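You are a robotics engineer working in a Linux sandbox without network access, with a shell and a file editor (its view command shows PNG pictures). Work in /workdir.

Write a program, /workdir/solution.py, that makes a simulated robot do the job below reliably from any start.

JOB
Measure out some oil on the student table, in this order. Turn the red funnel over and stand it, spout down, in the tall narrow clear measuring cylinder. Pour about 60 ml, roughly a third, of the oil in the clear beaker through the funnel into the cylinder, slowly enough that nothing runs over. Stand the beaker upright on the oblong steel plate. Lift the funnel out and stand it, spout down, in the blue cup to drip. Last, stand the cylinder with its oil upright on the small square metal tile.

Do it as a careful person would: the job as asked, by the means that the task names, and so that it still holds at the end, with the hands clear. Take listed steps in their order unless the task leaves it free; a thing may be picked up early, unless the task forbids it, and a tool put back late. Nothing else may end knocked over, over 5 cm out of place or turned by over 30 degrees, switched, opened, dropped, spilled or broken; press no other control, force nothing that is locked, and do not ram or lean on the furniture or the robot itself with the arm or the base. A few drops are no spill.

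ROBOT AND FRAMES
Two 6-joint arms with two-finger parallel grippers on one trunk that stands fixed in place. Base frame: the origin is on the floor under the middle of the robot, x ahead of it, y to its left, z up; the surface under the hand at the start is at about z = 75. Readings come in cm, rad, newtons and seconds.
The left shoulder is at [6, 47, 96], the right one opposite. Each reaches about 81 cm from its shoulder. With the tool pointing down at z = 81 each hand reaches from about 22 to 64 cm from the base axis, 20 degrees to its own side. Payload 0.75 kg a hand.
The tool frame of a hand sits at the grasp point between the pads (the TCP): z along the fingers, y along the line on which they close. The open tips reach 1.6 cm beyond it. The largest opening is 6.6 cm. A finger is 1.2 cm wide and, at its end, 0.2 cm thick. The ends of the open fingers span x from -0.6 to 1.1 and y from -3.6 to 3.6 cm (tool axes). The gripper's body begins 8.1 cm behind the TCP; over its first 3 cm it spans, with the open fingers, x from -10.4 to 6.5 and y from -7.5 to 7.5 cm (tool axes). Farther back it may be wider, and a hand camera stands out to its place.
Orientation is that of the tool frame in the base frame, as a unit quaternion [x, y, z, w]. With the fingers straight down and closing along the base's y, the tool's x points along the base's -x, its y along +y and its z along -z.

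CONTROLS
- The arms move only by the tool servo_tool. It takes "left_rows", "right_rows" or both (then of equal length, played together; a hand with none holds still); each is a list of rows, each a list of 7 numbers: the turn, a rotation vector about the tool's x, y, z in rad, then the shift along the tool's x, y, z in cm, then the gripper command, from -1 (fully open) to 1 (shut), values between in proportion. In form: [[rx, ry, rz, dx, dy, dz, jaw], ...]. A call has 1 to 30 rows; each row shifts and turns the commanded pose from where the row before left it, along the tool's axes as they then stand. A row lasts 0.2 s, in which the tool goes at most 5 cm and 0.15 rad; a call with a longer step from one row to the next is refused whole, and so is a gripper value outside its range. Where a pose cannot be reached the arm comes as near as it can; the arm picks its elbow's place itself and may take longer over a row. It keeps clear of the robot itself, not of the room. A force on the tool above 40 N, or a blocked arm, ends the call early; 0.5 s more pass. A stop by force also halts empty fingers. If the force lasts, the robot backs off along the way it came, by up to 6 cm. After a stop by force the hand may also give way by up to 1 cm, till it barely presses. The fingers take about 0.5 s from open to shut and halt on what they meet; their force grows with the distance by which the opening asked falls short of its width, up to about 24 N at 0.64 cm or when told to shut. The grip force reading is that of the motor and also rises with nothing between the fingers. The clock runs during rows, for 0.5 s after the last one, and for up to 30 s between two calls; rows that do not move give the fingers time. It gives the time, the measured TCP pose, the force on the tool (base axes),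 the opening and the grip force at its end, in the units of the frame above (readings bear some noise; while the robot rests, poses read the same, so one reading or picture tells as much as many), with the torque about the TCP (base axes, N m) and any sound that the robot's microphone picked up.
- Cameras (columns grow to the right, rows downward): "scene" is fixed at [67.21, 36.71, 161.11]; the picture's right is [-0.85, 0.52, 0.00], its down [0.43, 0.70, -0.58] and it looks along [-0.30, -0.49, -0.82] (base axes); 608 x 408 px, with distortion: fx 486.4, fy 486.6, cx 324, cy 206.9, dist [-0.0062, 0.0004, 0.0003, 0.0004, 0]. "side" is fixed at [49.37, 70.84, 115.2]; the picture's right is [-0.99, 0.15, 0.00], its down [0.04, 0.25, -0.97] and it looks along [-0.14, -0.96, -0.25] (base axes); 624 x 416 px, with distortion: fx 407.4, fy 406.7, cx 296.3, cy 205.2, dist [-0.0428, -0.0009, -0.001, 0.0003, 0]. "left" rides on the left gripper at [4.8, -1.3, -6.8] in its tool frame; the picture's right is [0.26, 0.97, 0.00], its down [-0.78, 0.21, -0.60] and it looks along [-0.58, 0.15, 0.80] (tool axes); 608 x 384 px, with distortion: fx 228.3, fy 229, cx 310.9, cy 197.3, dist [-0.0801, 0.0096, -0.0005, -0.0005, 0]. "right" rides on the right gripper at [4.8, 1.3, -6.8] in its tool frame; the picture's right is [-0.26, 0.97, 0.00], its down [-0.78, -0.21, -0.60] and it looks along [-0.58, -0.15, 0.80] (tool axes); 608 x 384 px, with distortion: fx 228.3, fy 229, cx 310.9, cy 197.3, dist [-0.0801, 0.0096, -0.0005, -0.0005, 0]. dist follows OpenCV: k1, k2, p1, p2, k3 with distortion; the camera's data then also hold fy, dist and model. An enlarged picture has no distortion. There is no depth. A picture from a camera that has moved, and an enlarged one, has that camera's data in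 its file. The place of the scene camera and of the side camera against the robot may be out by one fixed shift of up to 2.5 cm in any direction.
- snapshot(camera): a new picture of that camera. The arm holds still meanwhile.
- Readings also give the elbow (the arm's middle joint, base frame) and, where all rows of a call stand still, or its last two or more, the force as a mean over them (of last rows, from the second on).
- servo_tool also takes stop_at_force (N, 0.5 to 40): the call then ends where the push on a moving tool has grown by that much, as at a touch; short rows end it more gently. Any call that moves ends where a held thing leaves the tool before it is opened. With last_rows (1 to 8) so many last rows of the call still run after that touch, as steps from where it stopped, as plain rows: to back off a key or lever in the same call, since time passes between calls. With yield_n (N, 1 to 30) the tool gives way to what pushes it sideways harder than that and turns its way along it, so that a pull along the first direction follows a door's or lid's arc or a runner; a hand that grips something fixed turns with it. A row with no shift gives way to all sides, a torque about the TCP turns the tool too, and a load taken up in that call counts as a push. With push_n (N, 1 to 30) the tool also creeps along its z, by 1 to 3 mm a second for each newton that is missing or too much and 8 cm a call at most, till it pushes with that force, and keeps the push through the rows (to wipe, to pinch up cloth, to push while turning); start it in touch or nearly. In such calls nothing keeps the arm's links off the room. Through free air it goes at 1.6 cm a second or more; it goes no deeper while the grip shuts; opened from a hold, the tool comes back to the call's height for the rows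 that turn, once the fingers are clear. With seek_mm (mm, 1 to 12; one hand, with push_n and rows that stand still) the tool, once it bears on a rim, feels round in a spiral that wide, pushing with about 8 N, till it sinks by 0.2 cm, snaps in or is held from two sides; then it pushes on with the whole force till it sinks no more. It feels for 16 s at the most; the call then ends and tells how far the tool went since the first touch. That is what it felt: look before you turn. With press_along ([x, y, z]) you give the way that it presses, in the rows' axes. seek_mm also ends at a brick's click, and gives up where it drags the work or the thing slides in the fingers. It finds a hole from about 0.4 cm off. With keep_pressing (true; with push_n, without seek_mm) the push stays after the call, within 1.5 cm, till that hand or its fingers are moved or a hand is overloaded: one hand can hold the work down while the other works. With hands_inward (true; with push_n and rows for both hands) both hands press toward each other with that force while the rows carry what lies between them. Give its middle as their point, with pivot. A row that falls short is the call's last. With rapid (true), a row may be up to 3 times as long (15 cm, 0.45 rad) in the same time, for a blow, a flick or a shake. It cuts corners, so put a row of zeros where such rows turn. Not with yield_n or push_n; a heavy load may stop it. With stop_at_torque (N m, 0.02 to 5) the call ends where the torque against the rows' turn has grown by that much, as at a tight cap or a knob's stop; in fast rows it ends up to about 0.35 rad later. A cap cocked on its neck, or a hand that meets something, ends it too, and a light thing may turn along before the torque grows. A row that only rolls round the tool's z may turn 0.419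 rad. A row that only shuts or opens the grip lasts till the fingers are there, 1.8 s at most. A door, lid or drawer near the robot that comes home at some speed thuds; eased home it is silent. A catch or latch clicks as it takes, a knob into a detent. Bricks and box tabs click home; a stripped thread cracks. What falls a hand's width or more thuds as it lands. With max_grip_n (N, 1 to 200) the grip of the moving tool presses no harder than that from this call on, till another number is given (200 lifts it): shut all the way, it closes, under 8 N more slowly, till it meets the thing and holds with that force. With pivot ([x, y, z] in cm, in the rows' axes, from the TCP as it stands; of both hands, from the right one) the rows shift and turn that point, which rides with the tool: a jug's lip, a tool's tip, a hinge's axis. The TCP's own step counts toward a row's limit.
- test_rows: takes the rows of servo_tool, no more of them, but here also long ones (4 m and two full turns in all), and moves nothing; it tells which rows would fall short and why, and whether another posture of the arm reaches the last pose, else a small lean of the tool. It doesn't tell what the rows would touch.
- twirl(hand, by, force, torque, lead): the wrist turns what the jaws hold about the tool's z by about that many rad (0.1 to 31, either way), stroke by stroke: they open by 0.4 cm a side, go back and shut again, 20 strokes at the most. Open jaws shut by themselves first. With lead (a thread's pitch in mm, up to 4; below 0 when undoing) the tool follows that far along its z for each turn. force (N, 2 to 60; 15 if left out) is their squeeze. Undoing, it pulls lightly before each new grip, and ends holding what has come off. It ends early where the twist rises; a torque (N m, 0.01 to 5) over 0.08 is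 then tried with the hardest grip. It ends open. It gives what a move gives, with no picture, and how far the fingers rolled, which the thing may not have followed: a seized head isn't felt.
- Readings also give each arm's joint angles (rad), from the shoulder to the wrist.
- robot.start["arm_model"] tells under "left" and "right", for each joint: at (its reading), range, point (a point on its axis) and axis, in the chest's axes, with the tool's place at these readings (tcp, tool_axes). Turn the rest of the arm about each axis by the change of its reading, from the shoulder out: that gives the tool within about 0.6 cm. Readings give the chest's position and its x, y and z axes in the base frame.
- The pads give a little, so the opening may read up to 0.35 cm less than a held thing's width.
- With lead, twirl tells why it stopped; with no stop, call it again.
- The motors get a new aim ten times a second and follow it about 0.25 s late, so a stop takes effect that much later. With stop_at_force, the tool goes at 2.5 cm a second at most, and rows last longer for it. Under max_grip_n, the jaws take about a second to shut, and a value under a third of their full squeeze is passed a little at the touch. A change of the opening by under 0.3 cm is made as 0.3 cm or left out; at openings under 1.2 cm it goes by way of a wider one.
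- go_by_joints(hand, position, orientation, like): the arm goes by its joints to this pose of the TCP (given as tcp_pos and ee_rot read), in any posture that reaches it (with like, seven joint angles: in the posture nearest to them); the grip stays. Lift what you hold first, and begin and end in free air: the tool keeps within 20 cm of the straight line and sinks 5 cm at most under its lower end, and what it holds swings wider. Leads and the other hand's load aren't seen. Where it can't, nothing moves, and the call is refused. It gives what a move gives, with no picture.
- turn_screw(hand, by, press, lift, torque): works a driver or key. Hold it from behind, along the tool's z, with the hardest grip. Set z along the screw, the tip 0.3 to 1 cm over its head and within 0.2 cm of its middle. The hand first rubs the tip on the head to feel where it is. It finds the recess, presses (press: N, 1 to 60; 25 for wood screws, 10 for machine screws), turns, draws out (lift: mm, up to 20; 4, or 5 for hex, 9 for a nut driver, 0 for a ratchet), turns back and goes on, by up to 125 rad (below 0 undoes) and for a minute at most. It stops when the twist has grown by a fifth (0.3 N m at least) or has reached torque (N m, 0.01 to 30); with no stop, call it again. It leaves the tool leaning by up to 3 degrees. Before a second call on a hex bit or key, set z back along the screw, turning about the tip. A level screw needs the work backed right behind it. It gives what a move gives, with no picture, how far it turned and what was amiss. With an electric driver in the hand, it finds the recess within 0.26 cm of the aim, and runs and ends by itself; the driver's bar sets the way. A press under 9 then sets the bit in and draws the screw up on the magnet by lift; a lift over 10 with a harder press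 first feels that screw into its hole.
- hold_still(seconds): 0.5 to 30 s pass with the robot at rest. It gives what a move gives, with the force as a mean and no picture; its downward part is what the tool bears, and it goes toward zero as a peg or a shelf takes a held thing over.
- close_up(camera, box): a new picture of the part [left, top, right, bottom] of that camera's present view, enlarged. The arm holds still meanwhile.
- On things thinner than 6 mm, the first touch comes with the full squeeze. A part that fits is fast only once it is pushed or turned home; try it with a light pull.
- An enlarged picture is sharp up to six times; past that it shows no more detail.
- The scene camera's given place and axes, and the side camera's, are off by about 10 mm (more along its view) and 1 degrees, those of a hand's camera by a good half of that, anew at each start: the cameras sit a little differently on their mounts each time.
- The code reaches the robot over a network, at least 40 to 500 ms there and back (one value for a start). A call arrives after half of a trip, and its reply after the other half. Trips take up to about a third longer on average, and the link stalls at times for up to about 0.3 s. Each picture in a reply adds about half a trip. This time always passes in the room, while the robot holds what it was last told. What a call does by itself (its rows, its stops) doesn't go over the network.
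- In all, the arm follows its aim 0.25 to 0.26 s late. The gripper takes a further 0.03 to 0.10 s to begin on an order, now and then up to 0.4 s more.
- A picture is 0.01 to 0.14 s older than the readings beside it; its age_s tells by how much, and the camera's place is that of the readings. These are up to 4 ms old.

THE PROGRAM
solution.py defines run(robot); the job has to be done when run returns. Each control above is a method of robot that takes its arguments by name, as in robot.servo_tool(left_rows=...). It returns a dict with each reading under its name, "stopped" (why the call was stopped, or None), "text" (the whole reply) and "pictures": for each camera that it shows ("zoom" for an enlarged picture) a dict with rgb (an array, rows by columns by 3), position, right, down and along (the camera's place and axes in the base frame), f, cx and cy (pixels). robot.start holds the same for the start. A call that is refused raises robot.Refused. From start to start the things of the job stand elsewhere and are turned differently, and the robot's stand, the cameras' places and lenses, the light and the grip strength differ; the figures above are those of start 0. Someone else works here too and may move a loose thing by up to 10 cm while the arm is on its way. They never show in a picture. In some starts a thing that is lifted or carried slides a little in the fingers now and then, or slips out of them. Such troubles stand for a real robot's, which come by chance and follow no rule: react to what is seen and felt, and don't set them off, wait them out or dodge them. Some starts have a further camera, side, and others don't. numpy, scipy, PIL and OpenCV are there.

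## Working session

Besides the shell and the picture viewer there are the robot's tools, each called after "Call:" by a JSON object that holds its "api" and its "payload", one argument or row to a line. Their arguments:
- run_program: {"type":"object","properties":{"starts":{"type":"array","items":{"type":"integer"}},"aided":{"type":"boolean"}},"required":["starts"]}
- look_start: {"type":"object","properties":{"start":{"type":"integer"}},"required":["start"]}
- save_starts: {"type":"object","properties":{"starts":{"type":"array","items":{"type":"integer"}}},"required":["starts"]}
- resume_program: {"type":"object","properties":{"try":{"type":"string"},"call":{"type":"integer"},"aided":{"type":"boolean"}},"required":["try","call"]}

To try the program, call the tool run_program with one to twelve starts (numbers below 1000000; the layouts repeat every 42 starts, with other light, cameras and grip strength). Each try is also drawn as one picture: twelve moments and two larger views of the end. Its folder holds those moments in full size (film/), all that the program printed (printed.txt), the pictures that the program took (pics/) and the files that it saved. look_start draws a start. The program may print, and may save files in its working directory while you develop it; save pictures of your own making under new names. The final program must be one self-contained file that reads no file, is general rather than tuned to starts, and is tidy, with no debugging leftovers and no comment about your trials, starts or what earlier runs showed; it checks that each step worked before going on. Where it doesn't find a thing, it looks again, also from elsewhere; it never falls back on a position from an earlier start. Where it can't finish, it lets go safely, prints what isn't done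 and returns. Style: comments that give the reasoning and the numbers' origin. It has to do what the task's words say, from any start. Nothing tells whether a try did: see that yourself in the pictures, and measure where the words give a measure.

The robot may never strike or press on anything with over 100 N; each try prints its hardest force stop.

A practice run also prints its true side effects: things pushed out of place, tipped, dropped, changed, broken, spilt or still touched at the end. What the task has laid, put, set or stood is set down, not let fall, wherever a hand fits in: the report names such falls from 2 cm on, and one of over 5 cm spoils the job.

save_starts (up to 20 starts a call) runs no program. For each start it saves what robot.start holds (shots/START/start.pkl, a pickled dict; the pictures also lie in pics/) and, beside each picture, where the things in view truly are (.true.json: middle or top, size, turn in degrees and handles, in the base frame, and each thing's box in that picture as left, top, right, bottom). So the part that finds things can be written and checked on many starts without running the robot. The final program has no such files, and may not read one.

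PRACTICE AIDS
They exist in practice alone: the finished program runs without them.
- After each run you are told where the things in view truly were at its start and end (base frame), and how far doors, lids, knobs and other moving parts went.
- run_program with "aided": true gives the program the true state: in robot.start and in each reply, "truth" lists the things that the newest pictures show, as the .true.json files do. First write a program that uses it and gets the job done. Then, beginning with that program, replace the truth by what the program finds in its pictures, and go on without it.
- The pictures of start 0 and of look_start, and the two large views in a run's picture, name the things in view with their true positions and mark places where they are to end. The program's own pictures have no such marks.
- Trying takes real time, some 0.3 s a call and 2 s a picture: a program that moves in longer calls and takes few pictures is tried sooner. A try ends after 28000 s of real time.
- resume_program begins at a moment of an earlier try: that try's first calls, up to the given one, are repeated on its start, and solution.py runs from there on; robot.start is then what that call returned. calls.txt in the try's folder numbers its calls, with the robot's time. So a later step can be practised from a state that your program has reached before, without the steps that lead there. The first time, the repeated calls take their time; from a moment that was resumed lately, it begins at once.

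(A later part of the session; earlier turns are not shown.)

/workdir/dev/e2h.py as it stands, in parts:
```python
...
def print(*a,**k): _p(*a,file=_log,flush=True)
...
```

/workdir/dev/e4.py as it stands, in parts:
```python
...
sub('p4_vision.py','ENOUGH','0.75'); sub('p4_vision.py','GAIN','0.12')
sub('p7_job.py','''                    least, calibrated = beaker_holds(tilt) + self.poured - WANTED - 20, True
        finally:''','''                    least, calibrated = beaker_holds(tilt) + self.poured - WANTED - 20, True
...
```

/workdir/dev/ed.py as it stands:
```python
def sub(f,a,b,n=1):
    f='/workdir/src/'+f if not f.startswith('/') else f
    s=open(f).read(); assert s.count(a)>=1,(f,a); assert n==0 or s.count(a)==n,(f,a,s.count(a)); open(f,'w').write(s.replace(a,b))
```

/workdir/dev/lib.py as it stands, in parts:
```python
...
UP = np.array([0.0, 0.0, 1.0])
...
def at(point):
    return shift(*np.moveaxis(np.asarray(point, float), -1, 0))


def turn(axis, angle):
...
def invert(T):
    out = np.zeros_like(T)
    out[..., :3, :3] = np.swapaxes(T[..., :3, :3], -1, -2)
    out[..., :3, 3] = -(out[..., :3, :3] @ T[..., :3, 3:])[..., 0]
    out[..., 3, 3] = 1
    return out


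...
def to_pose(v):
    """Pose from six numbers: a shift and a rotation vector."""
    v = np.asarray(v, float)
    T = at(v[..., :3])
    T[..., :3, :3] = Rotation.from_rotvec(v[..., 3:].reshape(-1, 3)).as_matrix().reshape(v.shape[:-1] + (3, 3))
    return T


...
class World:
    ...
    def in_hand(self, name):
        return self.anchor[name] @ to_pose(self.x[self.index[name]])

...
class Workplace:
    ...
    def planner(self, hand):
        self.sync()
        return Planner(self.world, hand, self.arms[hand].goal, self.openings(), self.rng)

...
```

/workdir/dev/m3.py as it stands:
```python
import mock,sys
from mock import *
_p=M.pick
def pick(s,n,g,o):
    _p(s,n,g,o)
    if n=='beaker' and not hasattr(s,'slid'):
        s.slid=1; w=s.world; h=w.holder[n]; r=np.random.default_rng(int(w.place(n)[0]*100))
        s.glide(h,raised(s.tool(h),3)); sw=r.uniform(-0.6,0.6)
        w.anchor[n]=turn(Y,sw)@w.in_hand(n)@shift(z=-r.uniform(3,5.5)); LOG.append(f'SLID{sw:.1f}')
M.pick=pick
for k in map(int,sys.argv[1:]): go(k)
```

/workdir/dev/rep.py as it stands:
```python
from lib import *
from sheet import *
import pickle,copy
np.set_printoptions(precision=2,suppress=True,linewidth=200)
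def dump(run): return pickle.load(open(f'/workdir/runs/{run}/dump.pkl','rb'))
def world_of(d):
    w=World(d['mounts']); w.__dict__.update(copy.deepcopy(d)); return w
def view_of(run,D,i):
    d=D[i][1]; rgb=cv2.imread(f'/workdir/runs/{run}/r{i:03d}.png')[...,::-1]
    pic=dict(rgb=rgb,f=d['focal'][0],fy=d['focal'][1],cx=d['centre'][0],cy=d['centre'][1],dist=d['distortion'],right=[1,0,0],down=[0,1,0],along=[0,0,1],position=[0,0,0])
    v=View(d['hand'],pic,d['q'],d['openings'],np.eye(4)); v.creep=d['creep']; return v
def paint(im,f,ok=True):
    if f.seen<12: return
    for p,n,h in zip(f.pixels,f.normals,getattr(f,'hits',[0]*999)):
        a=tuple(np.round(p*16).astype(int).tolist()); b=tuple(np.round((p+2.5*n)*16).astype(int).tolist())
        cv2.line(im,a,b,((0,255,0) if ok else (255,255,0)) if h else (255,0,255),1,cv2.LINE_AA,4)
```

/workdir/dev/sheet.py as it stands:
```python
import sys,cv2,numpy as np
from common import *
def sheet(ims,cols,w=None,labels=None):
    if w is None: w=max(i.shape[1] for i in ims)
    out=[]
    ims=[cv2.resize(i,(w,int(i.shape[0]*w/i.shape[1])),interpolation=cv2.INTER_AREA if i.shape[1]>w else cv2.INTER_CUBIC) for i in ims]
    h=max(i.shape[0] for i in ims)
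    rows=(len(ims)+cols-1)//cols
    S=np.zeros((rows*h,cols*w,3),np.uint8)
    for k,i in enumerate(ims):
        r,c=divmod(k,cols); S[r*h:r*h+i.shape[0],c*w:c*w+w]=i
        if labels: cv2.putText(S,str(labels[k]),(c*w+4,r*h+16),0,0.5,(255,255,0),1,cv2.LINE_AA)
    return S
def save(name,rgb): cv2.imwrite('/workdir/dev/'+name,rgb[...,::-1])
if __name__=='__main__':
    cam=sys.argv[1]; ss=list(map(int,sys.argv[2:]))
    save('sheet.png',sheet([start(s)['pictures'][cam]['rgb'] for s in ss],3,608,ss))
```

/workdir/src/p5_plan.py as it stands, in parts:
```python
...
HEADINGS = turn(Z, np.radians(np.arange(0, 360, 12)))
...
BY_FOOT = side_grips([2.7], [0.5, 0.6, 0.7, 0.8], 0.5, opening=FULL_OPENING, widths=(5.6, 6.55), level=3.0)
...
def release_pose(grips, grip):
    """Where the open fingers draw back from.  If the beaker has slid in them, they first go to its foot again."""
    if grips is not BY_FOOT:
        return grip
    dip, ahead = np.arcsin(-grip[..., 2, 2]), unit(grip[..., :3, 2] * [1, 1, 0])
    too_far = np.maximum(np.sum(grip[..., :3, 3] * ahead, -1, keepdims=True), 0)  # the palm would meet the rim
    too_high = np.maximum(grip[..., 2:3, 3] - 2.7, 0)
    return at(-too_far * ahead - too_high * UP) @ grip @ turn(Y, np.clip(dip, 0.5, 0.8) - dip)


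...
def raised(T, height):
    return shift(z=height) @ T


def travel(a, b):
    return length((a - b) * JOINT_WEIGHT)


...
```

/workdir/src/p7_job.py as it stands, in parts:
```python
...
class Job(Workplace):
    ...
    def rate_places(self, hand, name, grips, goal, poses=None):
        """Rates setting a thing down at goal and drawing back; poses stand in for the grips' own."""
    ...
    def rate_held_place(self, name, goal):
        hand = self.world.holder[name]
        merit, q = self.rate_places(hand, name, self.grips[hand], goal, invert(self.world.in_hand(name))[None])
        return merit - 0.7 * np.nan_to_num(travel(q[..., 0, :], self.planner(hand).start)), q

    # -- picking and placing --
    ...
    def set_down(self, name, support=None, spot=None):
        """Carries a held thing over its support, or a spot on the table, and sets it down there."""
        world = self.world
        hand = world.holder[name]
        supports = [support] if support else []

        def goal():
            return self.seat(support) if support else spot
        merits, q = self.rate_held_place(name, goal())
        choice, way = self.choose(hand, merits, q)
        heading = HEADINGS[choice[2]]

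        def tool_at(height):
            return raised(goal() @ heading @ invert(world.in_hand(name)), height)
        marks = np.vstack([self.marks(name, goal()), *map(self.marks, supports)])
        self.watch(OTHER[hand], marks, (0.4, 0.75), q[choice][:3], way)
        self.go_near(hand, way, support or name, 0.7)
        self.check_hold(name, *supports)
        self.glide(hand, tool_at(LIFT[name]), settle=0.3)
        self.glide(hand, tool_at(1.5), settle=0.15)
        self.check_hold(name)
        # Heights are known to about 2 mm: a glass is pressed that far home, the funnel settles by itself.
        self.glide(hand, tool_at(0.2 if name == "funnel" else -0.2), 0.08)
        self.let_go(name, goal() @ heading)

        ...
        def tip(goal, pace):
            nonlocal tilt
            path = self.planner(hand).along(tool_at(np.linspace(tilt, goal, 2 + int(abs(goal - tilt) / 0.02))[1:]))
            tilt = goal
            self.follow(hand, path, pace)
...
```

```bash
cd /workdir/dev; cut -c1-200 ../runs/040_start502/log.txt | grep -v '^   v[0-9]' | head -90; cat > t6.py <<'E'
from rep import *
D=dump('040_start502')
for i in range(20,len(D),4):
    w=world_of(D[i][2]); t=D[i][3]['beaker']
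    if 'beaker' in w.holder:
        g=invert(w.in_hand('beaker')); print(i,D[i][0],'grip',g[:3,3],'dip %.2f'%np.arcsin(-g[2,2]),'roll %.2f'%np.arcsin(g[2,1]),t['tilt'])
E
python3 t6.py
```

```text
   err  bea [ 0.55  0.13 -0.11] tilt 1/0 z79.2
   err  bea [ 0.55  0.1  -0.05] tilt 1/1 z79.2
[8 t198] pour
  [9] go r [ 0.41  0.45  1.41  0.78  1.1  -1.45] tcp [ 50. -15.  97.] miss 0.13
   err  fun [ 0.57  1.49 -0.03] cyl [ 0.53 -0.03 -0.01] bea [-2.27 -2.32  1.87] tilt 1/19 z76.2 pla [ 0.6   0.06 -0.02] cup [ 0.63 -0.05  0.03] til [ 0.45 -0.14  0.05]
[10] TROUBLE the beaker has slid in the fingers ['next_step', 'pour', 'go_near', 'follow', 'follow', 'feel']
[10 t208] recover
[11 t209] look_around
   locate beaker LOST
  [14] go r [ 1.13  0.42  1.37 -0.31  0.77  0.51] tcp [35.  4. 99.] miss 0.44
  [16] go r [ 1.41 -0.27  1.95 -0.64  0.84  0.92] tcp [ 21. -10. 111.] miss 0.21
  [18] go r [ 1.29  0.59  1.1  -0.52  1.03  0.95] tcp [31.  8. 98.] miss 0.16
  [20] go r [ 1.23  0.12  1.07 -0.26  1.4   0.43] tcp [ 27.  -4. 120.] miss 0.68
   locate beaker [50.98 18.85 78.61]
   err  fun [-1.19  0.01  0.06] cyl [ 0.55  0.   -0.02] bea [0.59 0.1  0.21] tilt 21/19 z76.9 pla [ 0.67  0.11 -0.02] cup [ 0.61 -0.08  0.03] til [ 0.46 -0.09  0.05]
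   err  bea [0.69 0.16 0.11] tilt 20/19 z76.9
[23 t229] pour
[23 t229] put_away
[23 t229] set_down beaker
  [24] go r [ 1.26  0.26  1.33 -0.2   1.22  0.52] tcp [ 25.  -1. 105.] miss 0.21
   STOPPED 25 stopped in row 6 (left hand): the held thing left the tool; the commanded pose is now the measured one
   err  fun [-1.11  0.02 -0.03] cyl [ 0.62  0.01 -0.01] bea [0.29 0.52 2.78] tilt 21/15 z74.8 pla [ 0.68  0.11 -0.02] cup [ 0.6  -0.12  0.03] til [ 0.46 -0.08  0.05]
[26] TROUBLE the left arm was stopped (stopped in row 6 (left hand): the held thing left the tool; the commanded pose is now the measured one) ['next_step', 'pour', 'put_away', 'set_down', 'go_near', 
[26 t236] recover
[31 t248] look_around
   locate beaker LOST
  [34] go l [ 0.46 -0.08  1.54 -0.01  1.53 -0.14] tcp [ 39.  31. 110.] miss 0.14
  [36] go l [-0.35  0.19  1.16  0.38  1.82 -1.64] tcp [ 47.  54. 113.] miss 0.24
  [38] go r [ 1.32  0.44  1.37 -0.58  0.94  1.06] tcp [28.  5. 98.] miss 0.65
  [40] go r [ 0.74 -0.21  2.07  0.47  0.51 -0.61] tcp [ 35. -15. 106.] miss 0.90
   locate beaker [50.69 19.5  75.  ]
   err  fun [-1.25  0.19  0.06] cyl [ 0.59 -0.04 -0.02] bea [ 0.79 -0.1  -0.6 ] pla [ 0.66  0.06 -0.02] cup [ 0.61 -0.17  0.03] til [ 0.5  -0.04  0.05]
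[41 t266] pour
[41 t266] pick beaker
  [42] go r [ 1.2   0.09  1.89 -0.78  0.46  1.01] tcp [ 30.  -3. 101.] miss 1.11
  [45] go l [ 0.75  0.3   2.08 -1.24  0.95  1.6 ] tcp [46. 32. 89.] miss 0.27
   err  fun [-1.22  0.21  0.09] cyl [ 0.58 -0.05 -0.02] bea [ 0.78 -0.1  -0.6 ] pla [ 0.7   0.07 -0.02] cup [ 0.61 -0.16  0.03] til [ 0.5  -0.04  0.05]
[47] TROUBLE not seen in place: beaker ['next_step', 'pour', 'pick', 'go_near', 'confirm']
[47 t284] recover
[52 t295] look_around
   locate beaker LOST
  [55] go l [ 0.56  0.03  1.69 -0.03  1.28 -0.04] tcp [ 40.  27. 102.] miss 0.16
  [57] go l [-0.3   0.46  1.34  0.59  1.58 -2.02] tcp [52. 50. 97.] miss 0.36
  [59] go r [ 1.44  0.31  1.6  -0.93  0.87  1.42] tcp [ 25.   3. 100.] miss 0.89
  [62] go r [ 0.48  0.59  1.11  0.61  1.19 -1.23] tcp [ 52. -11.  98.] miss 0.80
   locate beaker LOST
   err  fun [-1.25  0.17  0.09] cyl [ 0.58 -0.08 -0.02] bea [ 0.78 -0.1  -0.6 ] pla [ 0.71  0.03 -0.02] cup [ 0.6  -0.19  0.04] til [ 0.5  -0.03  0.05]
[63] TROUBLE not found: beaker ['recover', 'look_around']
[63 t316] recover
[65 t321] look_around
   locate beaker LOST
  [68] go l [ 0.56  0.04  1.7  -0.04  1.26 -0.04] tcp [ 41.  27. 101.] miss 0.25
  [70] go l [ 0.91 -0.29  1.4  -0.24  1.74  0.5 ] tcp [ 28.  27. 121.] miss 0.25
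  [72] go r [ 0.48  0.58  1.11  0.61  1.19 -1.24] tcp [ 52. -12.  98.] miss 1.03
  [75] go r [ 1.44  0.31  1.6  -0.93  0.87  1.42] tcp [ 25.   3. 100.] miss 0.90
   locate beaker [50.79 19.18 75.  ]
   err  fun [-1.24  0.14  0.09] cyl [ 0.59 -0.12 -0.02] bea [ 0.89 -0.42 -0.6 ] pla [ 0.73 -0.02 -0.03] cup [ 0.59 -0.24  0.04] til [ 0.5  -0.03  0.05]
[76 t339] pour
[76 t339] pick beaker
  [77] go r [ 1.3  -0.22  2.01 -0.45  0.81  0.75] tcp [ 22. -11. 105.] miss 0.80
  [79] go l [ 0.94  0.17  2.02 -1.13  0.95  1.86] tcp [42. 23. 95.] miss 0.17
  [82] go l [ 0.9   0.55  2.04 -1.73  0.65  2.34] tcp [45. 19. 80.] miss 0.16
   TRUTH 89 beaker [50.0, 19.7, 80.1] -> [49.7, 20.2, 80.2] tilt 16 yaw 116.0 115.0
   TRUTH 90 beaker [49.7, 20.2, 80.2] -> [49.8, 19.9, 80.1] tilt 15 yaw 115.0 116.0
   gauge 5.57
   TRUTH 94 beaker [49.8, 19.9, 80.1] -> [50.1, 20.1, 80.3] tilt 12 yaw 116.0 120.0
  [95] shut left 6.29 miss 0.51
   err  bea [ 0.27 -0.03  0.17] tilt 7/12 z79.3
  [99] go r [ 0.78  0.14  1.68  0.21  0.76 -0.36] tcp [ 40. -10. 102.] miss 1.04
  [104] go l [ 0.55  0.24  1.84 -0.62  0.53  0.98] tcp [53. 26. 94.] miss 0.94
   err  bea [ 0.29 -0.    0.28] tilt 5/1 z92.1
  [113] go l [ 0.54  0.33  1.5   0.56  0.78 -0.96] tcp [ 50.  13. 100.] miss 1.08
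   err  bea [0.6  0.25 0.26] tilt 2/4 z98.0
[115 t402] dose left
   [126 t425] v48 tilt 36.7/37 holds 174 fill 5.57 level 0.25 ml 1.3
   [129 t435] v49 tilt 47.1/48 holds 145 fill 5.52 level 0.25 ml 1.3
   [132 t445] v50 tilt 55.2/56 holds 114 fill 5.52 level 2.11 ml 29.6
   [134 t450] v51 tilt 55.2/56 holds 114 fill 4.51 level 2.05 ml 28.7
   [137 t458] v52 tilt 61.2/62 holds 87 fill 4.55 level 3.87 ml 56.9
   [139 t463] v53 tilt 61.2/62 holds 87 fill 3.51 level 3.99 ml 58.8
   [147 t484] v54 tilt 0.2/2 holds 243 fill 3.44 level 3.95 ml 58.2
   gauge 3.28
[148 t484] set_down beaker plate
   err  fun [-0.98 -0.14  0.04] cyl [ 0.58  0.01 -0.02] bea [0.53 0.24 0.28] tilt 0/2 z99.7 pla [ 0.76 -0.03 -0.02] cup [ 0.67 -0.17  0.04] til [ 0.48 -0.01  0.05]
[148] TROUBLE the left arm has no way to get there ['next_step', 'move', 'set_down', 'choose']
[148 t484] recover
   err  bea [0.47 0.27 0.31] tilt 1/2 z99.7
[151 t486] set_down beaker plate
   err  fun [-0.54 -0.39  0.05] cyl [ 0.59  0.02 -0.02] bea [0.47 0.27 0.31] tilt 1/2 z99.7 pla [ 0.74 -0.03 -0.02] cup [ 0.65 -0.16  0.04] til [ 0.47 -0.    0.05]
[151] TROUBLE the left arm has no way to get there ['next_step', 'move', 'set_down', 'choose']
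40 97 grip [-0.05  0.14  2.31] dip 0.71 roll 0.01 12
44 114 grip [0.38 0.24 1.16] dip 0.84 roll -0.02 4
48 126 grip [0.04 0.21 1.27] dip 0.88 roll -0.03 37
52 137 grip [0.04 0.21 1.27] dip 0.88 roll -0.03 62
56 150 grip [0.04 0.21 1.27] dip 0.88 roll -0.03 2
60 156 grip [0.04 0.22 1.16] dip 0.86 roll -0.04 2
64 162 grip [0.06 0.24 1.23] dip 0.85 roll -0.04 2
68 168 grip [0.07 0.25 1.17] dip 0.84 roll -0.04 3
72 174 grip [0.08 0.25 1.15] dip 0.84 roll -0.04 3
76 180 grip [-0.02  0.27  1.13] dip 0.82 roll -0.06 3
80 186 grip [-0.    0.26  1.1 ] dip 0.82 roll -0.06 3
84 192 grip [0.02 0.26 1.16] dip 0.82 roll -0.06 3
```

```bash
cd /workdir/dev; cp -r ../src ../src_040; cat ed.py; cat > e5.py <<'E'
from ed import sub
sub('p5_plan.py','''    too_high = np.maximum(grip[..., 2:3, 3] - 2.7, 0)
    return at(-too_far * ahead - too_high * UP) @ grip @ turn(Y, np.clip(dip, 0.5, 0.8) - dip)
''','''    return at((2.7 - grip[..., 2:3, 3]) * UP - too_far * ahead) @ grip @ turn(Y, np.clip(dip, 0.5, 0.8) - dip)


def landings(grips, grip):
    """The poses, against the one it is to stand in, in which a thing may be let go; the first is that very one.

    Slid in the fingers, the beaker may leave the hand no room for that.  It then settles by itself from
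    a centimetre up, or from the edge of its foot: 0.25 rad is a third of the lean at which it would tip.
    """
    ways = [(0.0, 0.0), (0.7, 0.0), (1.4, 0.0), (0.8, 0.25), (0.8, -0.25)] if grips is BY_FOOT else [(0.0, 0.0)]
    return to_pose([np.append(height * UP, lean * grip[:3, 1]) for height, lean in ways])
''')
sub('p7_job.py','''        hand = self.world.holder[name]
        merit, q = self.rate_places(hand, name, self.grips[hand], goal, invert(self.world.in_hand(name))[None])
        return merit - 0.7 * np.nan_to_num(travel(q[..., 0, :], self.planner(hand).start)), q
''','''        """The same for the grip as it is, by (wrist bend, landing, heading); a later landing is only a last resort."""
        hand, grip = self.world.holder[name], invert(self.world.in_hand(name))
        merit, q = self.rate_places(hand, name, self.grips[hand], goal, landings(self.grips[hand], grip) @ grip)
        merit -= 20 * np.arange(merit.shape[1])[:, None]
        return merit - 0.7 * np.nan_to_num(travel(q[..., 0, :], self.planner(hand).start)), q
''')
sub('p7_job.py','''        heading = HEADINGS[choice[2]]

        def tool_at(height):
            return raised(goal() @ heading @ invert(world.in_hand(name)), height)
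''','''        landing, heading = landings(self.grips[hand], invert(world.in_hand(name)))[choice[1]], HEADINGS[choice[2]]

        def tool_at(height):
            return raised(goal() @ heading @ landing @ invert(world.in_hand(name)), height)
''')
E
python3 e5.py; bash build.sh dbg.py inj2.py; cat mm.sh; sed -n 1,80p mock.py
```

```text
def sub(f,a,b,n=1):
    f='/workdir/src/'+f if not f.startswith('/') else f
    s=open(f).read(); assert s.count(a)>=1,(f,a); assert n==0 or s.count(a)==n,(f,a,s.count(a)); open(f,'w').write(s.replace(a,b))
sed -e 's/ watch[0-9]*//g; s/funne-\?[0-9]* //g' $1 | awk '{printf "%s%s", (/^[0-9]/?"\n":" "), $0}' | sed -e 's/  */ /g; s/Poured about//; s/All is done.//; s/calls.*cpu/cpu/'
# kinematic mock: the world model is the truth
import lib,sys,time,traceback,resource
from lib import *
from common import truth,start
np.set_printoptions(precision=2,suppress=True,linewidth=200)
lib.SAG*=0; lib.FRICTION*=0; lib.FRICTION_PER_LOAD*=0
class Robot:
    class Refused(Exception): pass
    def __init__(s,st): s.start=st; s.calls=0; s.t=0; s.pics=0
    def hold_still(s,seconds): s.t+=seconds
    def close_up(s,**k): s.pics+=1; return {'pictures':{'zoom':None}}
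LOG=[]
def send(a,commands,jaw):
    J=a.robot.job; w=J.world; a.robot.calls+=1; a.robot.t+=0.2*len(commands)+1
    jaw=np.atleast_1d(jaw)[-1]
    if np.abs(commands-a.q).max()>1e-6:
        p=Planner(w,a.hand,a.q,J.openings(),None)
        sp=p.spheres(commands,a.opening); g=gap_between(sp,p.other_arm).min()
        J.worst['arms']=min(J.worst['arms'],g); J.worst['room']=min(J.worst['room'],joint_room(commands).min())
        J.worst['body']=min(J.worst['body'],p.gap_to_things(sp[...,10:,:],list(p.things)).min())
        J.worst['table']=min(J.worst['table'],(sp[...,2]-sp[...,3]).min()-TABLE)
        if p.load and p.load[0] in GLASSES and not J.dosing: J.worst['lean']=min(J.worst['lean'],-np.degrees(np.arccos((p.tool(commands)@p.load[1])[:,2,2].min().clip(-1,1))))
        J.worst['elbow']=min(J.worst['elbow'],commands[:,2].min())
    a.command=commands[-1].copy(); a.jaw=jaw; a.readings[a.hand+'_joint angles']=np.insert(a.command,2,0)
    a.readings[a.hand+'_gripper_width']=(1-jaw)/2*6.6 if jaw<0.99 else np.mean(J.grips[a.hand].widths)
def jump(a,q): a.readings[a.hand+'_joint angles']=np.insert(q,2,0); a.goal=a.q; a.command=a.q
World.gauge_beaker=World.sight=lambda *a:None
Arm.send=send; Arm.jump=jump
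class M(Job):
    dosing=False
    def survey(s):
        for h,a in s.arms.items(): a.jump(overlook(h,*OVERLOOKS[-1]))
        s.sync()
        for n,t in s.T.items():
            n={'cyl':'cylinder'}.get(n,n); T=shift(t['centre'][0],t['centre'][1],75)@turn(Z,np.radians(t['yaw']))
            if n=='funnel': T=T@shift(x=-1.0)
            s.world.put(n,T,0.1*STANDING)
        s.world.tab_votes[0]=5; s.world.lost=set(); s.first_places=[s.world.place(n) for n in THINGS]
    def look(s,*h): s.robot.pics+=len(h); return set(THINGS),set()
    def view(s,hand,p=None):
        v=View(hand,s.robot.start['pictures'][hand],dict(s.world.q),s.openings(),s.world.mounts[hand]); v.creep=np.eye(4); return v
    def dose(s,hand,*a):
        s.dosing=True; s.maxt=0; LOG.append('dose:'+hand[0]); Job.dose(s,hand,*a); s.dosing=False
    def ranked(s,m):
        r=Job.ranked(s,m); f=sys._getframe(1).f_code.co_name; f=sys._getframe(2).f_code.co_name if f=='choose' else f if f!='pick' else '<listcomp>'
        if r and f!='<listcomp>': LOG.append(f'{f[:5]}{m[r[0]]:.0f}')
        return r
    def pick(s,n,g,o): LOG.append('|'+n[:3]); Job.pick(s,n,g,o); LOG.append(s.world.holder[n][0].upper())
    def attempt(s,a):
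        try: a(); return True
        except Trouble as t: LOG.append(f'\n      TROUBLE {t} @{[f.name for f in traceback.extract_tb(sys.exc_info()[2])][2:]}'); return False
def level(*a):
    J=CUR[0]; J.maxt=max(J.maxt,np.arccos(J.world.pose('beaker')[2,2].clip(-1,1)))
    return np.interp(max(J.true_oil-beaker_holds(J.maxt),0),volumes('cylinder'),LEVELS)-LEVEL_BIAS
lib.oil_level=level
CUR=[None]
def go(k,T=None):
    r=Robot(start(k)); J=M(r); r.job=J; CUR[0]=J; J.T=T or truth(k); J.true_oil=135; J.worst=dict(arms=99,room=9,body=99,table=99,lean=0,elbow=9)
    if len(J.T)<6: print(k,'incomplete truth',list(J.T)); return
    LOG.clear(); t0=time.time(); print(k,end=' ')
    try: J.run()
    except Exception: print(traceback.format_exc()[-800:])
    print('   ',' '.join(LOG),'\n    ',' '.join(f'{a} {b:.2f}' for a,b in J.worst.items()),f'calls {r.calls} pics {r.pics} t {r.t:.0f} cpu {time.time()-t0:.0f} MB',resource.getrusage(0).ru_maxrss//1024,flush=True)
if __name__=='__main__':
    for k in map(int,sys.argv[1:]): go(k)
```

```bash
cd /workdir/dev; sed -e 's/sw=r.uniform(-0.6,0.6)/sw=r.uniform(-0.35,0.35)/; s/shift(z=-r.uniform(3,5.5))/shift(z=r.uniform(0.8,1.8))/' m3.py > m4.py; (python3 m3.py $(seq 0 41) > o3.txt 2>&1 &) ; timeout 570 python3 m4.py $(seq 0 41) > o4.txt 2>&1; grep -c "All is done" o3.txt o4.txt; grep -h "Not done\|TROUBLE\|Error" o3.txt o4.txt | cut -c1-200 | sort | uniq -c | head -20
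```

```text
o3.txt:31
o4.txt:42
```

```bash
cd /workdir/dev; sleep 120; grep -c "All is done" o3.txt; grep -h "Not done\|TROUBLE\|Error" o3.txt o4.txt | cut -c1-200 | sort | uniq -c | head -20; pgrep -f m3.py; grep -o "set_d-[0-9]*" o3.txt o4.txt | awk -F'set_d-' '$2>15' | sort | uniq -c | head -30; grep -o "table [-0-9.]*" o3.txt o4.txt | sort -k2 -n | head -5; grep -o "lean [-0-9.]*" o3.txt o4.txt | sort -k2 -n | head -5
```

```text
42
      1 o3.txt:set_d-27
      2 o3.txt:set_d-46
      8 o4.txt:set_d-25
      7 o4.txt:set_d-26
      6 o4.txt:set_d-27
      4 o4.txt:set_d-28
      4 o4.txt:set_d-45
      1 o4.txt:set_d-46
      2 o4.txt:set_d-47
      2 o4.txt:set_d-48
      2 o4.txt:set_d-64
      1 o4.txt:set_d-65
      1 o4.txt:set_d-67
      1 o4.txt:set_d-69
o4.txt:table 0.22
o4.txt:table 0.30
o3.txt:table 0.34
o3.txt:table 0.34
o3.txt:table 0.34
o3.txt:lean -33.86
o3.txt:lean -33.00
o3.txt:lean -32.70
o3.txt:lean -32.49
o3.txt:lean -32.08
```

Call:
{"api": "run_program", "payload": {
  "starts": [602,604,605,606,607,608],
  "aided": true
}}

```text
start 602: the program ran to its end; ended at 778 s after 396 calls; force stops 0; side effects: none; picture: runs/041_start602/film.png
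truly, at the start (base frame, cm): funnel middle [38.1, -10.3, 81.2], turned -87.0 degrees; measuring cylinder middle [60.1, 1.2, 83.5], turned 59.0 degrees; fresh oil beaker middle [56.2, 12.4, 79.5], turned 112.0 degrees; steel slide plate middle [60.4, 24.3, 75.6], turned -3.0 degrees; condensate cup middle [64.7, -7.4, 79.5], turned -88.0 degrees; polished metal tile middle [37.9, 3.1, 75.4], turned 99.0 degrees
truly, at the end (base frame, cm): funnel middle [64.9, -6.4, 82.0], turned 77.0 degrees; measuring cylinder middle [38.0, 2.8, 84.4], turned 107.0 degrees; valve stand middle [774.3, -203.5, 115.4], turned -90.0 degrees; fresh oil beaker middle [60.5, 23.7, 80.7], turned 136.0 degrees; steel slide plate middle [60.4, 24.3, 75.6], turned -3.0 degrees; condensate cup middle [64.7, -7.4, 79.5], turned -88.0 degrees; polished metal tile middle [37.9, 3.1, 75.4], turned 99.0 degrees; exercise sheet middle [45.0, -36.0, 75.0], its own corners [[28.8, -27.7, 75.0], [31.8, -48.5, 75.0], [61.2, -44.3, 75.0], [58.2, -23.5, 75.0]], 100% lying open
inject slip cylinder 2.7 0.31 False
Trouble: the left arm cannot go straight there
solution.py:908: RuntimeWarning: invalid value encountered in divide
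  weight = shown * sample(view.clear, pixels) / shown.sum(1, keepdims=True)
Trouble: the beaker has slid in the fingers
inject slip beaker 5.1 0.37 False
Trouble: the left arm is held back
Poured about 58 ml. All is done.

start 604: the program ran to its end; ended at 776 s after 377 calls; force stops 0; side effects: none; picture: runs/041_start604/film.png
truly, at the start (base frame, cm): funnel middle [42.9, -23.9, 81.2], turned 14.0 degrees; measuring cylinder middle [62.3, -8.4, 83.5], turned -168.0 degrees; fresh oil beaker middle [53.5, 9.0, 79.5], turned -92.0 degrees; steel slide plate middle [69.2, 17.7, 75.6], turned 114.0 degrees; condensate cup middle [73.7, -18.5, 79.5], turned 61.0 degrees; polished metal tile middle [41.9, -7.4, 75.4], turned 56.0 degrees
truly, at the end (base frame, cm): funnel middle [74.8, -18.3, 82.0], turned 12.0 degrees; measuring cylinder middle [42.2, -7.5, 84.4], turned -96.0 degrees; valve stand middle [784.2, -223.7, 115.4], turned -90.0 degrees; fresh oil beaker middle [69.4, 17.5, 80.7], turned -79.0 degrees; steel slide plate middle [69.2, 17.7, 75.6], turned 114.0 degrees; condensate cup middle [73.8, -18.5, 79.5], turned 62.0 degrees; polished metal tile middle [41.9, -7.4, 75.4], turned 56.0 degrees; index card middle [48.0, 42.0, 75.1], turned -86.0 degrees
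inject slip cylinder 4.3 0.0 True
Trouble: the cylinder has slid in the fingers
inject slip beaker 4.4 0.0 True
Trouble: the beaker has slid in the fingers
Poured about 61 ml. All is done.

start 605: the program ran to its end; ended at 665 s after 352 calls; force stops 0; side effects: none; picture: runs/041_start605/film.png
truly, at the start (base frame, cm): funnel middle [34.5, -6.6, 81.2], turned 94.0 degrees; measuring cylinder middle [43.3, 7.8, 83.5], turned -107.0 degrees; fresh oil beaker middle [48.4, 31.8, 79.5], turned -126.0 degrees; steel slide plate middle [65.8, 23.8, 75.6], turned 109.0 degrees; condensate cup middle [49.8, -10.7, 79.5], turned -174.0 degrees; polished metal tile middle [30.0, 16.5, 75.4], turned 175.0 degrees
truly, at the end (base frame, cm): funnel middle [50.6, -11.3, 82.0], turned -35.0 degrees; measuring cylinder middle [29.7, 16.5, 84.4], turned -111.0 degrees; valve stand middle [774.2, -203.7, 115.4], turned -90.0 degrees; fresh oil beaker middle [66.2, 23.8, 80.7], turned 140.0 degrees; steel slide plate middle [65.8, 23.8, 75.6], turned 109.0 degrees; condensate cup middle [49.8, -10.8, 79.5], turned -174.0 degrees; polished metal tile middle [30.0, 16.5, 75.4], turned 175.0 degrees; exercise sheet middle [45.0, -36.0, 75.0], its own corners [[28.8, -27.7, 75.0], [31.7, -48.5, 75.0], [61.2, -44.3, 75.0], [58.2, -23.5, 75.0]], 100% lying open
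Trouble: not seen in place: funnel, plate
inject slip beaker 4.2 -0.08 False
Trouble: the beaker has slid in the fingers
inject slip cylinder 4.1 0.0 True
Poured about 58 ml. All is done.

start 606: the program ran to its end; ended at 659 s after 339 calls; force stops 0; side effects: none; picture: runs/041_start606/film.png
truly, at the start (base frame, cm): funnel middle [35.8, -13.4, 81.2], turned -64.0 degrees; measuring cylinder middle [53.2, -0.2, 83.5], turned -106.0 degrees; fresh oil beaker middle [39.4, 11.7, 79.5], turned 3.0 degrees; steel slide plate middle [48.2, 25.6, 75.6], turned 38.0 degrees; condensate cup middle [64.3, -12.6, 79.5], turned -49.0 degrees; polished metal tile middle [29.7, 12.1, 75.4], turned -145.0 degrees
truly, at the end (base frame, cm): funnel middle [63.7, -12.8, 81.9], turned -152.0 degrees; measuring cylinder middle [30.2, 13.0, 84.4], turned -70.0 degrees; valve stand middle [774.3, -218.5, 115.4], turned -90.0 degrees; fresh oil beaker middle [48.3, 25.2, 80.7], turned 111.0 degrees; steel slide plate middle [48.2, 25.6, 75.6], turned 37.0 degrees; condensate cup middle [64.5, -12.4, 79.5], turned -50.0 degrees; polished metal tile middle [29.7, 12.1, 75.4], turned -145.0 degrees; index card middle [38.0, 47.0, 75.1], turned -86.0 degrees; index card middle [55.0, 45.0, 75.1], turned -96.0 degrees; exercise sheet middle [45.0, -51.0, 75.0], its own corners [[28.8, -42.7, 75.0], [31.8, -63.5, 75.0], [61.2, -59.3, 75.0], [58.2, -38.5, 75.0]], 100% lying open
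inject slip beaker 3.8 0.03 False
Trouble: the beaker has slid in the fingers
inject slip cylinder 2.5 0.02 False
Trouble: the right arm is held back
Poured about 57 ml. All is done.

start 607: the program ran to its end; ended at 856 s after 443 calls; force stops 0; side effects: none; picture: runs/041_start607/film.png
truly, at the start (base frame, cm): funnel middle [36.0, -14.0, 81.2], turned 173.0 degrees; measuring cylinder middle [45.6, -2.4, 83.5], turned -106.0 degrees; fresh oil beaker middle [29.7, 13.4, 79.5], turned -6.0 degrees; steel slide plate middle [52.9, 28.4, 75.6], turned 5.0 degrees; condensate cup middle [53.5, -12.9, 79.5], turned -129.0 degrees; polished metal tile middle [30.1, 3.5, 75.4], turned -98.0 degrees
truly, at the end (base frame, cm): funnel middle [53.0, -13.8, 82.0], turned -123.0 degrees; measuring cylinder middle [30.0, 3.5, 84.4], turned -107.0 degrees; valve stand middle [764.3, -213.5, 115.4], turned -90.0 degrees; fresh oil beaker middle [53.3, 28.2, 80.7], turned -173.0 degrees; steel slide plate middle [52.9, 28.4, 75.6], turned 5.0 degrees; condensate cup middle [53.5, -12.9, 79.5], turned -129.0 degrees; polished metal tile middle [30.1, 3.5, 75.4], turned -98.0 degrees; exercise sheet middle [35.0, -46.0, 75.0], its own corners [[18.8, -37.7, 75.0], [21.8, -58.5, 75.0], [51.2, -54.3, 75.0], [48.2, -33.5, 75.0]], 100% lying open; index card middle [28.0, 52.0, 75.1], turned -86.0 degrees; index card middle [45.0, 50.0, 75.1], turned -96.0 degrees
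inject slip beaker 4.8 0.22 False
Trouble: the beaker has slid in the fingers
Trouble: the beaker has slid in the fingers
inject slip cylinder 2.2 -0.29 False
Poured about 63 ml. All is done.

start 608: the program ran to its end; ended at 621 s after 303 calls; force stops 2, the hardest at 40 N; side effects: sample new tipped; spilled 152 ml or g; something was spilt; picture: runs/041_start608/film.png
truly, at the start (base frame, cm): funnel middle [35.9, -9.0, 81.2], turned 25.0 degrees; measuring cylinder middle [56.9, 6.8, 83.5], turned -101.0 degrees; fresh oil beaker middle [29.9, 23.3, 79.5], turned 96.0 degrees; steel slide plate middle [56.4, 30.4, 75.6], turned 60.0 degrees; condensate cup middle [51.3, -10.4, 79.5], turned 91.0 degrees; polished metal tile middle [42.1, 17.1, 75.4], turned -61.0 degrees
truly, at the end (base frame, cm): funnel middle [56.9, 7.8, 91.3], turned 93.0 degrees; measuring cylinder middle [56.9, 6.8, 83.5], turned -101.0 degrees; valve stand middle [769.3, -213.5, 115.4], turned -90.0 degrees; fresh oil beaker middle [35.6, -0.5, 78.3], turned -121.0 degrees; steel slide plate middle [56.4, 30.4, 75.6], turned 60.0 degrees; condensate cup middle [51.3, -10.4, 79.5], turned 91.0 degrees; polished metal tile middle [42.1, 17.1, 75.4], turned -61.0 degrees; exercise sheet middle [40.0, -46.0, 75.0], its own corners [[23.8, -37.7, 75.0], [26.8, -58.5, 75.0], [56.2, -54.3, 75.0], [53.2, -33.5, 75.0]], 100% lying open; index card middle [33.0, 52.0, 75.1], turned -86.0 degrees
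inject slip beaker 4.1 0.05 False
Trouble: the beaker has slid in the fingers
Trouble: the left arm was stopped (stopped in row 10 (left hand): the force on the tool passed its limit at 40 N (the readings are from after the stop); the commanded pose is now the measured one)
Trouble: the left arm was stopped (stopped in row 4 (left hand): the force on the tool passed its limit at 40 N (the readings are from after the stop); the commanded pose is now the measured one)
Trouble: the left arm has no way to get there
Trouble: the left arm has no way to get there
Trouble: the left arm has no way to get there
Trouble: the left arm was stopped (stopped in row 6 (left hand): the held thing left the tool; the commanded pose is now the measured one)
Trouble: not found: beaker
Trouble: not found: beaker
Trouble: not found: beaker
Trouble: not found: beaker
Poured about 0 ml. Not done: pour the oil; stand the beaker on the plate; stand the funnel in the cup; stand the cylinder on the tile.
```

```bash
cd /workdir/runs; awk '/INJECT/{f=1} f' 041_start608/log.txt | grep -v '^   v[0-9]' | cut -c1-210 | head -50; grep -n "" 041_start608/servo.txt | awk -F'[: ]' '$2>95 && $2<135' | cut -c1-170
```

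```text
   INJECT slip beaker 4.1 0.05 False
   injected, opening 6.46
   err  fun [0.34 0.38 0.09] cyl [ 0.39  0.34 -0.  ] bea [-3.72  3.23  1.31] tilt 3/3 z77.4 pla [ 0.41  0.45 -0.01] cup [0.64 0.34 0.01] til [0.37 0.32 0.07]
[96] TROUBLE the beaker has slid in the fingers ['next_step', 'pour', 'go_near', 'follow', 'follow', 'follow', 'chk', 'feel']
[96 t230] recover
[97 t231] look_around
   locate beaker [34.56 21.67 77.67]
   err  fun [0.43 0.42 0.04] cyl [ 0.45  0.36 -0.01] bea [ 0.48  0.63 -0.04] tilt 2/3 z77.4 pla [ 0.41  0.41 -0.01] cup [0.58 0.41 0.01] til [0.38 0.34 0.07]
   err  bea [ 0.46  0.57 -0.06] tilt 2/3 z77.4
[101 t231] pour
[101 t231] put_away
[101 t231] set_down beaker
  [102] go r [ 1.25  0.49  1.19 -0.14  1.09  0.18] tcp [26.  6. 98.] miss 0.20
   err  bea [ 0.45  0.59 -0.19] tilt 2/3 z77.4
  [105] go l [ 0.35  0.47  1.89  0.84  1.33 -2.37] tcp [34. 22. 86.] miss 0.43
   err  bea [ 0.57  0.55 -0.15] tilt 0/1 z79.3
   err  bea [ 0.57  0.5  -0.18] tilt 0/2 z76.4
[114 t253] let_go beaker
   TRUTH 116 beaker [33.3, 21.4, 79.5] -> [33.6, 21.3, 79.5] tilt 0 yaw 105.0 104.0
[123 t274] pour
[123 t274] pick beaker
  [124] go r [ 1.04  0.07  1.66  0.18  0.81 -0.42] tcp [ 29.  -3. 105.] miss 0.31
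  [128] go l [ 0.12  0.56  2.11  1.11  1.12 -2.6 ] tcp [36. 28. 80.] miss 0.12
   gauge 5.80
  [138] shut left 6.22 miss 0.27
   err  bea [ 0.5   0.54 -0.11] tilt 1/0 z79.5
  [143] go r [ 0.09  0.67  1.16  0.87  1.37 -1.75] tcp [ 58. -28.  96.] miss 0.32
  [148] go l [ 0.6   0.34  1.48  0.83  1.08 -1.35] tcp [ 41.   8. 101.] miss 0.17
   err  bea [ 0.38  0.44 -0.06] tilt 10/9 z97.9
  [160] go l [ 0.93  0.73  0.86 -0.85  1.03  1.23] tcp [ 55.   4. 103.] miss 0.50
   err  bea [0.25 0.37 0.47] tilt 8/5 z99.0
[162 t340] dose left
   STOPPED 167 stopped in row 10 (left hand): the force on the tool passed its limit at 40 N (the readings are from after the stop); the commanded pose is now the measured one
   err  fun [0.38 0.65 0.07] cyl [ 0.44  0.53 -0.05] bea [ 0.57  1.23 -0.16] tilt 0/12 z99.6 pla [ 0.43  0.45 -0.01] cup [0.47 0.47 0.01] til [0.38 0.38 0.12]
[168] TROUBLE the left arm was stopped (stopped in row 10 (left hand): the force on the tool passed its limit at 40 N (the readings are from after the stop); the commanded pose is now the measured one) ['next_s
[168 t353] recover
   err  bea [-0.39  0.55  0.59] tilt 13/12 z99.6
[171 t354] put_away
[171 t354] set_down beaker
  [173] go r [ 1.07 -0.66  2.48 -0.08  0.55  0.  ] tcp [ 21. -21. 102.] miss 0.40
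   STOPPED 174 stopped in row 4 (left hand): the force on the tool passed its limit at 40 N (the readings are from after the stop); the commanded pose is now the measured one
   err  fun [0.37 0.57 0.06] cyl [ 0.43  0.54 -0.05] bea [0.62 0.5  0.76] tilt 13/12 z99.4 pla [ 0.43  0.49 -0.01] cup [0.48 0.47 0.01] til [0.39 0.37 0.12]
[175] TROUBLE the left arm was stopped (stopped in row 4 (left hand): the force on the tool passed its limit at 40 N (the readings are from after the stop); the commanded pose is now the measured one) ['next_st
[175 t368] recover
   err  bea [-0.44  0.55  0.77] tilt 12/12 z99.3
[178 t370] pour
   err  fun [0.42 0.43 0.1 ] cyl [ 1.13  0.81 -0.05] bea [-0.44  0.55  0.77] tilt 12/12 z99.3 pla [ 0.43  0.52 -0.01] cup [0.55 0.47 0.01] til [0.43 0.36 0.12]
[178] TROUBLE the left arm has no way to get there ['next_step', 'pour', 'choose']
[178 t370] recover
   err  bea [-0.42  0.57  0.73] tilt 13/12 z99.2
59:96 l 10 [ 0.38  0.51  1.84  0.84  1.29 -2.35] [-0.    0.    0.01 -0.01  0.   -0.01] miss 0.16 trim 0.006
60:97 r 5 [ 0.42  0.4   1.48  0.71  0.91 -1.31] [-0.    0.02  0.   -0.    0.   -0.  ] miss 1.12 trim 0.000
61:102 r 22 [ 1.25  0.48  1.18 -0.14  1.09  0.19] [-0.01  0.01  0.01  0.01  0.01 -0.01] miss 0.20 trim 0.000
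62:105 l 3 [ 0.35  0.43  1.89  0.85  1.34 -2.37] [ 0.    0.04 -0.   -0.01 -0.    0.  ] miss 0.43 trim 0.006
63:108 l 2 [ 0.35  0.43  1.89  0.85  1.34 -2.36] [ 0.    0.04  0.   -0.01 -0.01 -0.  ] miss 0.49 trim 0.006
64:109 l 2 [ 0.36  0.43  1.86  0.85  1.34 -2.35] [-0.    0.04  0.01 -0.01 -0.   -0.  ] miss 0.36 trim 0.005
65:110 l 2 [ 0.36  0.46  1.88  0.85  1.33 -2.35] [-0.    0.   -0.   -0.01 -0.01 -0.  ] miss 0.24 trim 0.003
66:111 l 7 [ 0.36  0.53  1.89  0.87  1.28 -2.42] [-0.    0.   -0.01 -0.01  0.    0.  ] miss 0.12 trim 0.003
67:114 l 15 [ 0.36  0.58  1.88  0.88  1.25 -2.45] [ 0.    0.    0.   -0.01  0.01  0.01] miss 0.32 trim 0.003
68:115 l 7 [ 0.36  0.58  1.88  0.88  1.25 -2.45] [ 0.    0.    0.   -0.01  0.01  0.01] miss 0.29 trim 0.003
69:116 l 17 [ 0.35  0.64  1.86  0.89  1.22 -2.5 ] [ 0.    0.    0.01 -0.01  0.    0.  ] miss 0.37 trim 0.003
70:117 l 17 [ 0.34  0.7   1.85  0.9   1.2  -2.53] [ 0.   -0.    0.01 -0.01  0.   -0.  ] miss 0.35 trim 0.003
71:118 l 15 [ 0.29  0.72  1.8   0.84  1.24 -2.53] [ 0.    0.01  0.   -0.    0.   -0.  ] miss 0.32 trim 0.003
72:121 l 11 [ 0.22  0.64  1.74  0.77  1.35 -2.49] [ 0.    0.04  0.01  0.   -0.   -0.01] miss 0.15 trim 0.003
73:123 l 5 [ 0.22  0.64  1.74  0.77  1.35 -2.49] [ 0.    0.04  0.01  0.   -0.   -0.01] miss 0.24 trim 0.003
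74:124 r 12 [ 1.04  0.02  1.68  0.19  0.79 -0.43] [ 0.    0.04 -0.02 -0.01  0.02  0.  ] miss 0.31 trim 0.000
75:125 l 5 [ 0.22  0.64  1.74  0.77  1.35 -2.49] [ 0.    0.04  0.01  0.   -0.   -0.01] miss 0.34 trim 0.003
76:128 l 9 [ 0.11  0.53  2.11  1.12  1.11 -2.6 ] [ 0.    0.04 -0.   -0.01  0.01  0.  ] miss 0.12 trim 0.003
77:130 l 6 [ 0.17  0.6   2.12  1.18  1.08 -2.63] [-0.  0. -0. -0.  0. -0.] miss 0.11 trim 0.003
78:132 l 6 [ 0.23  0.63  2.12  1.24  1.04 -2.65] [-0.    0.   -0.   -0.01  0.01  0.  ] miss 0.20 trim 0.003
79:133 l 2 [ 0.23  0.63  2.1   1.23  1.04 -2.65] [-0.    0.    0.01  0.    0.   -0.  ] miss 0.19 trim 0.005
80:134 l 2 [ 0.22  0.62  2.1   1.23  1.06 -2.63] [ 0.    0.01  0.01 -0.   -0.   -0.  ] miss 0.07 trim 0.006
```

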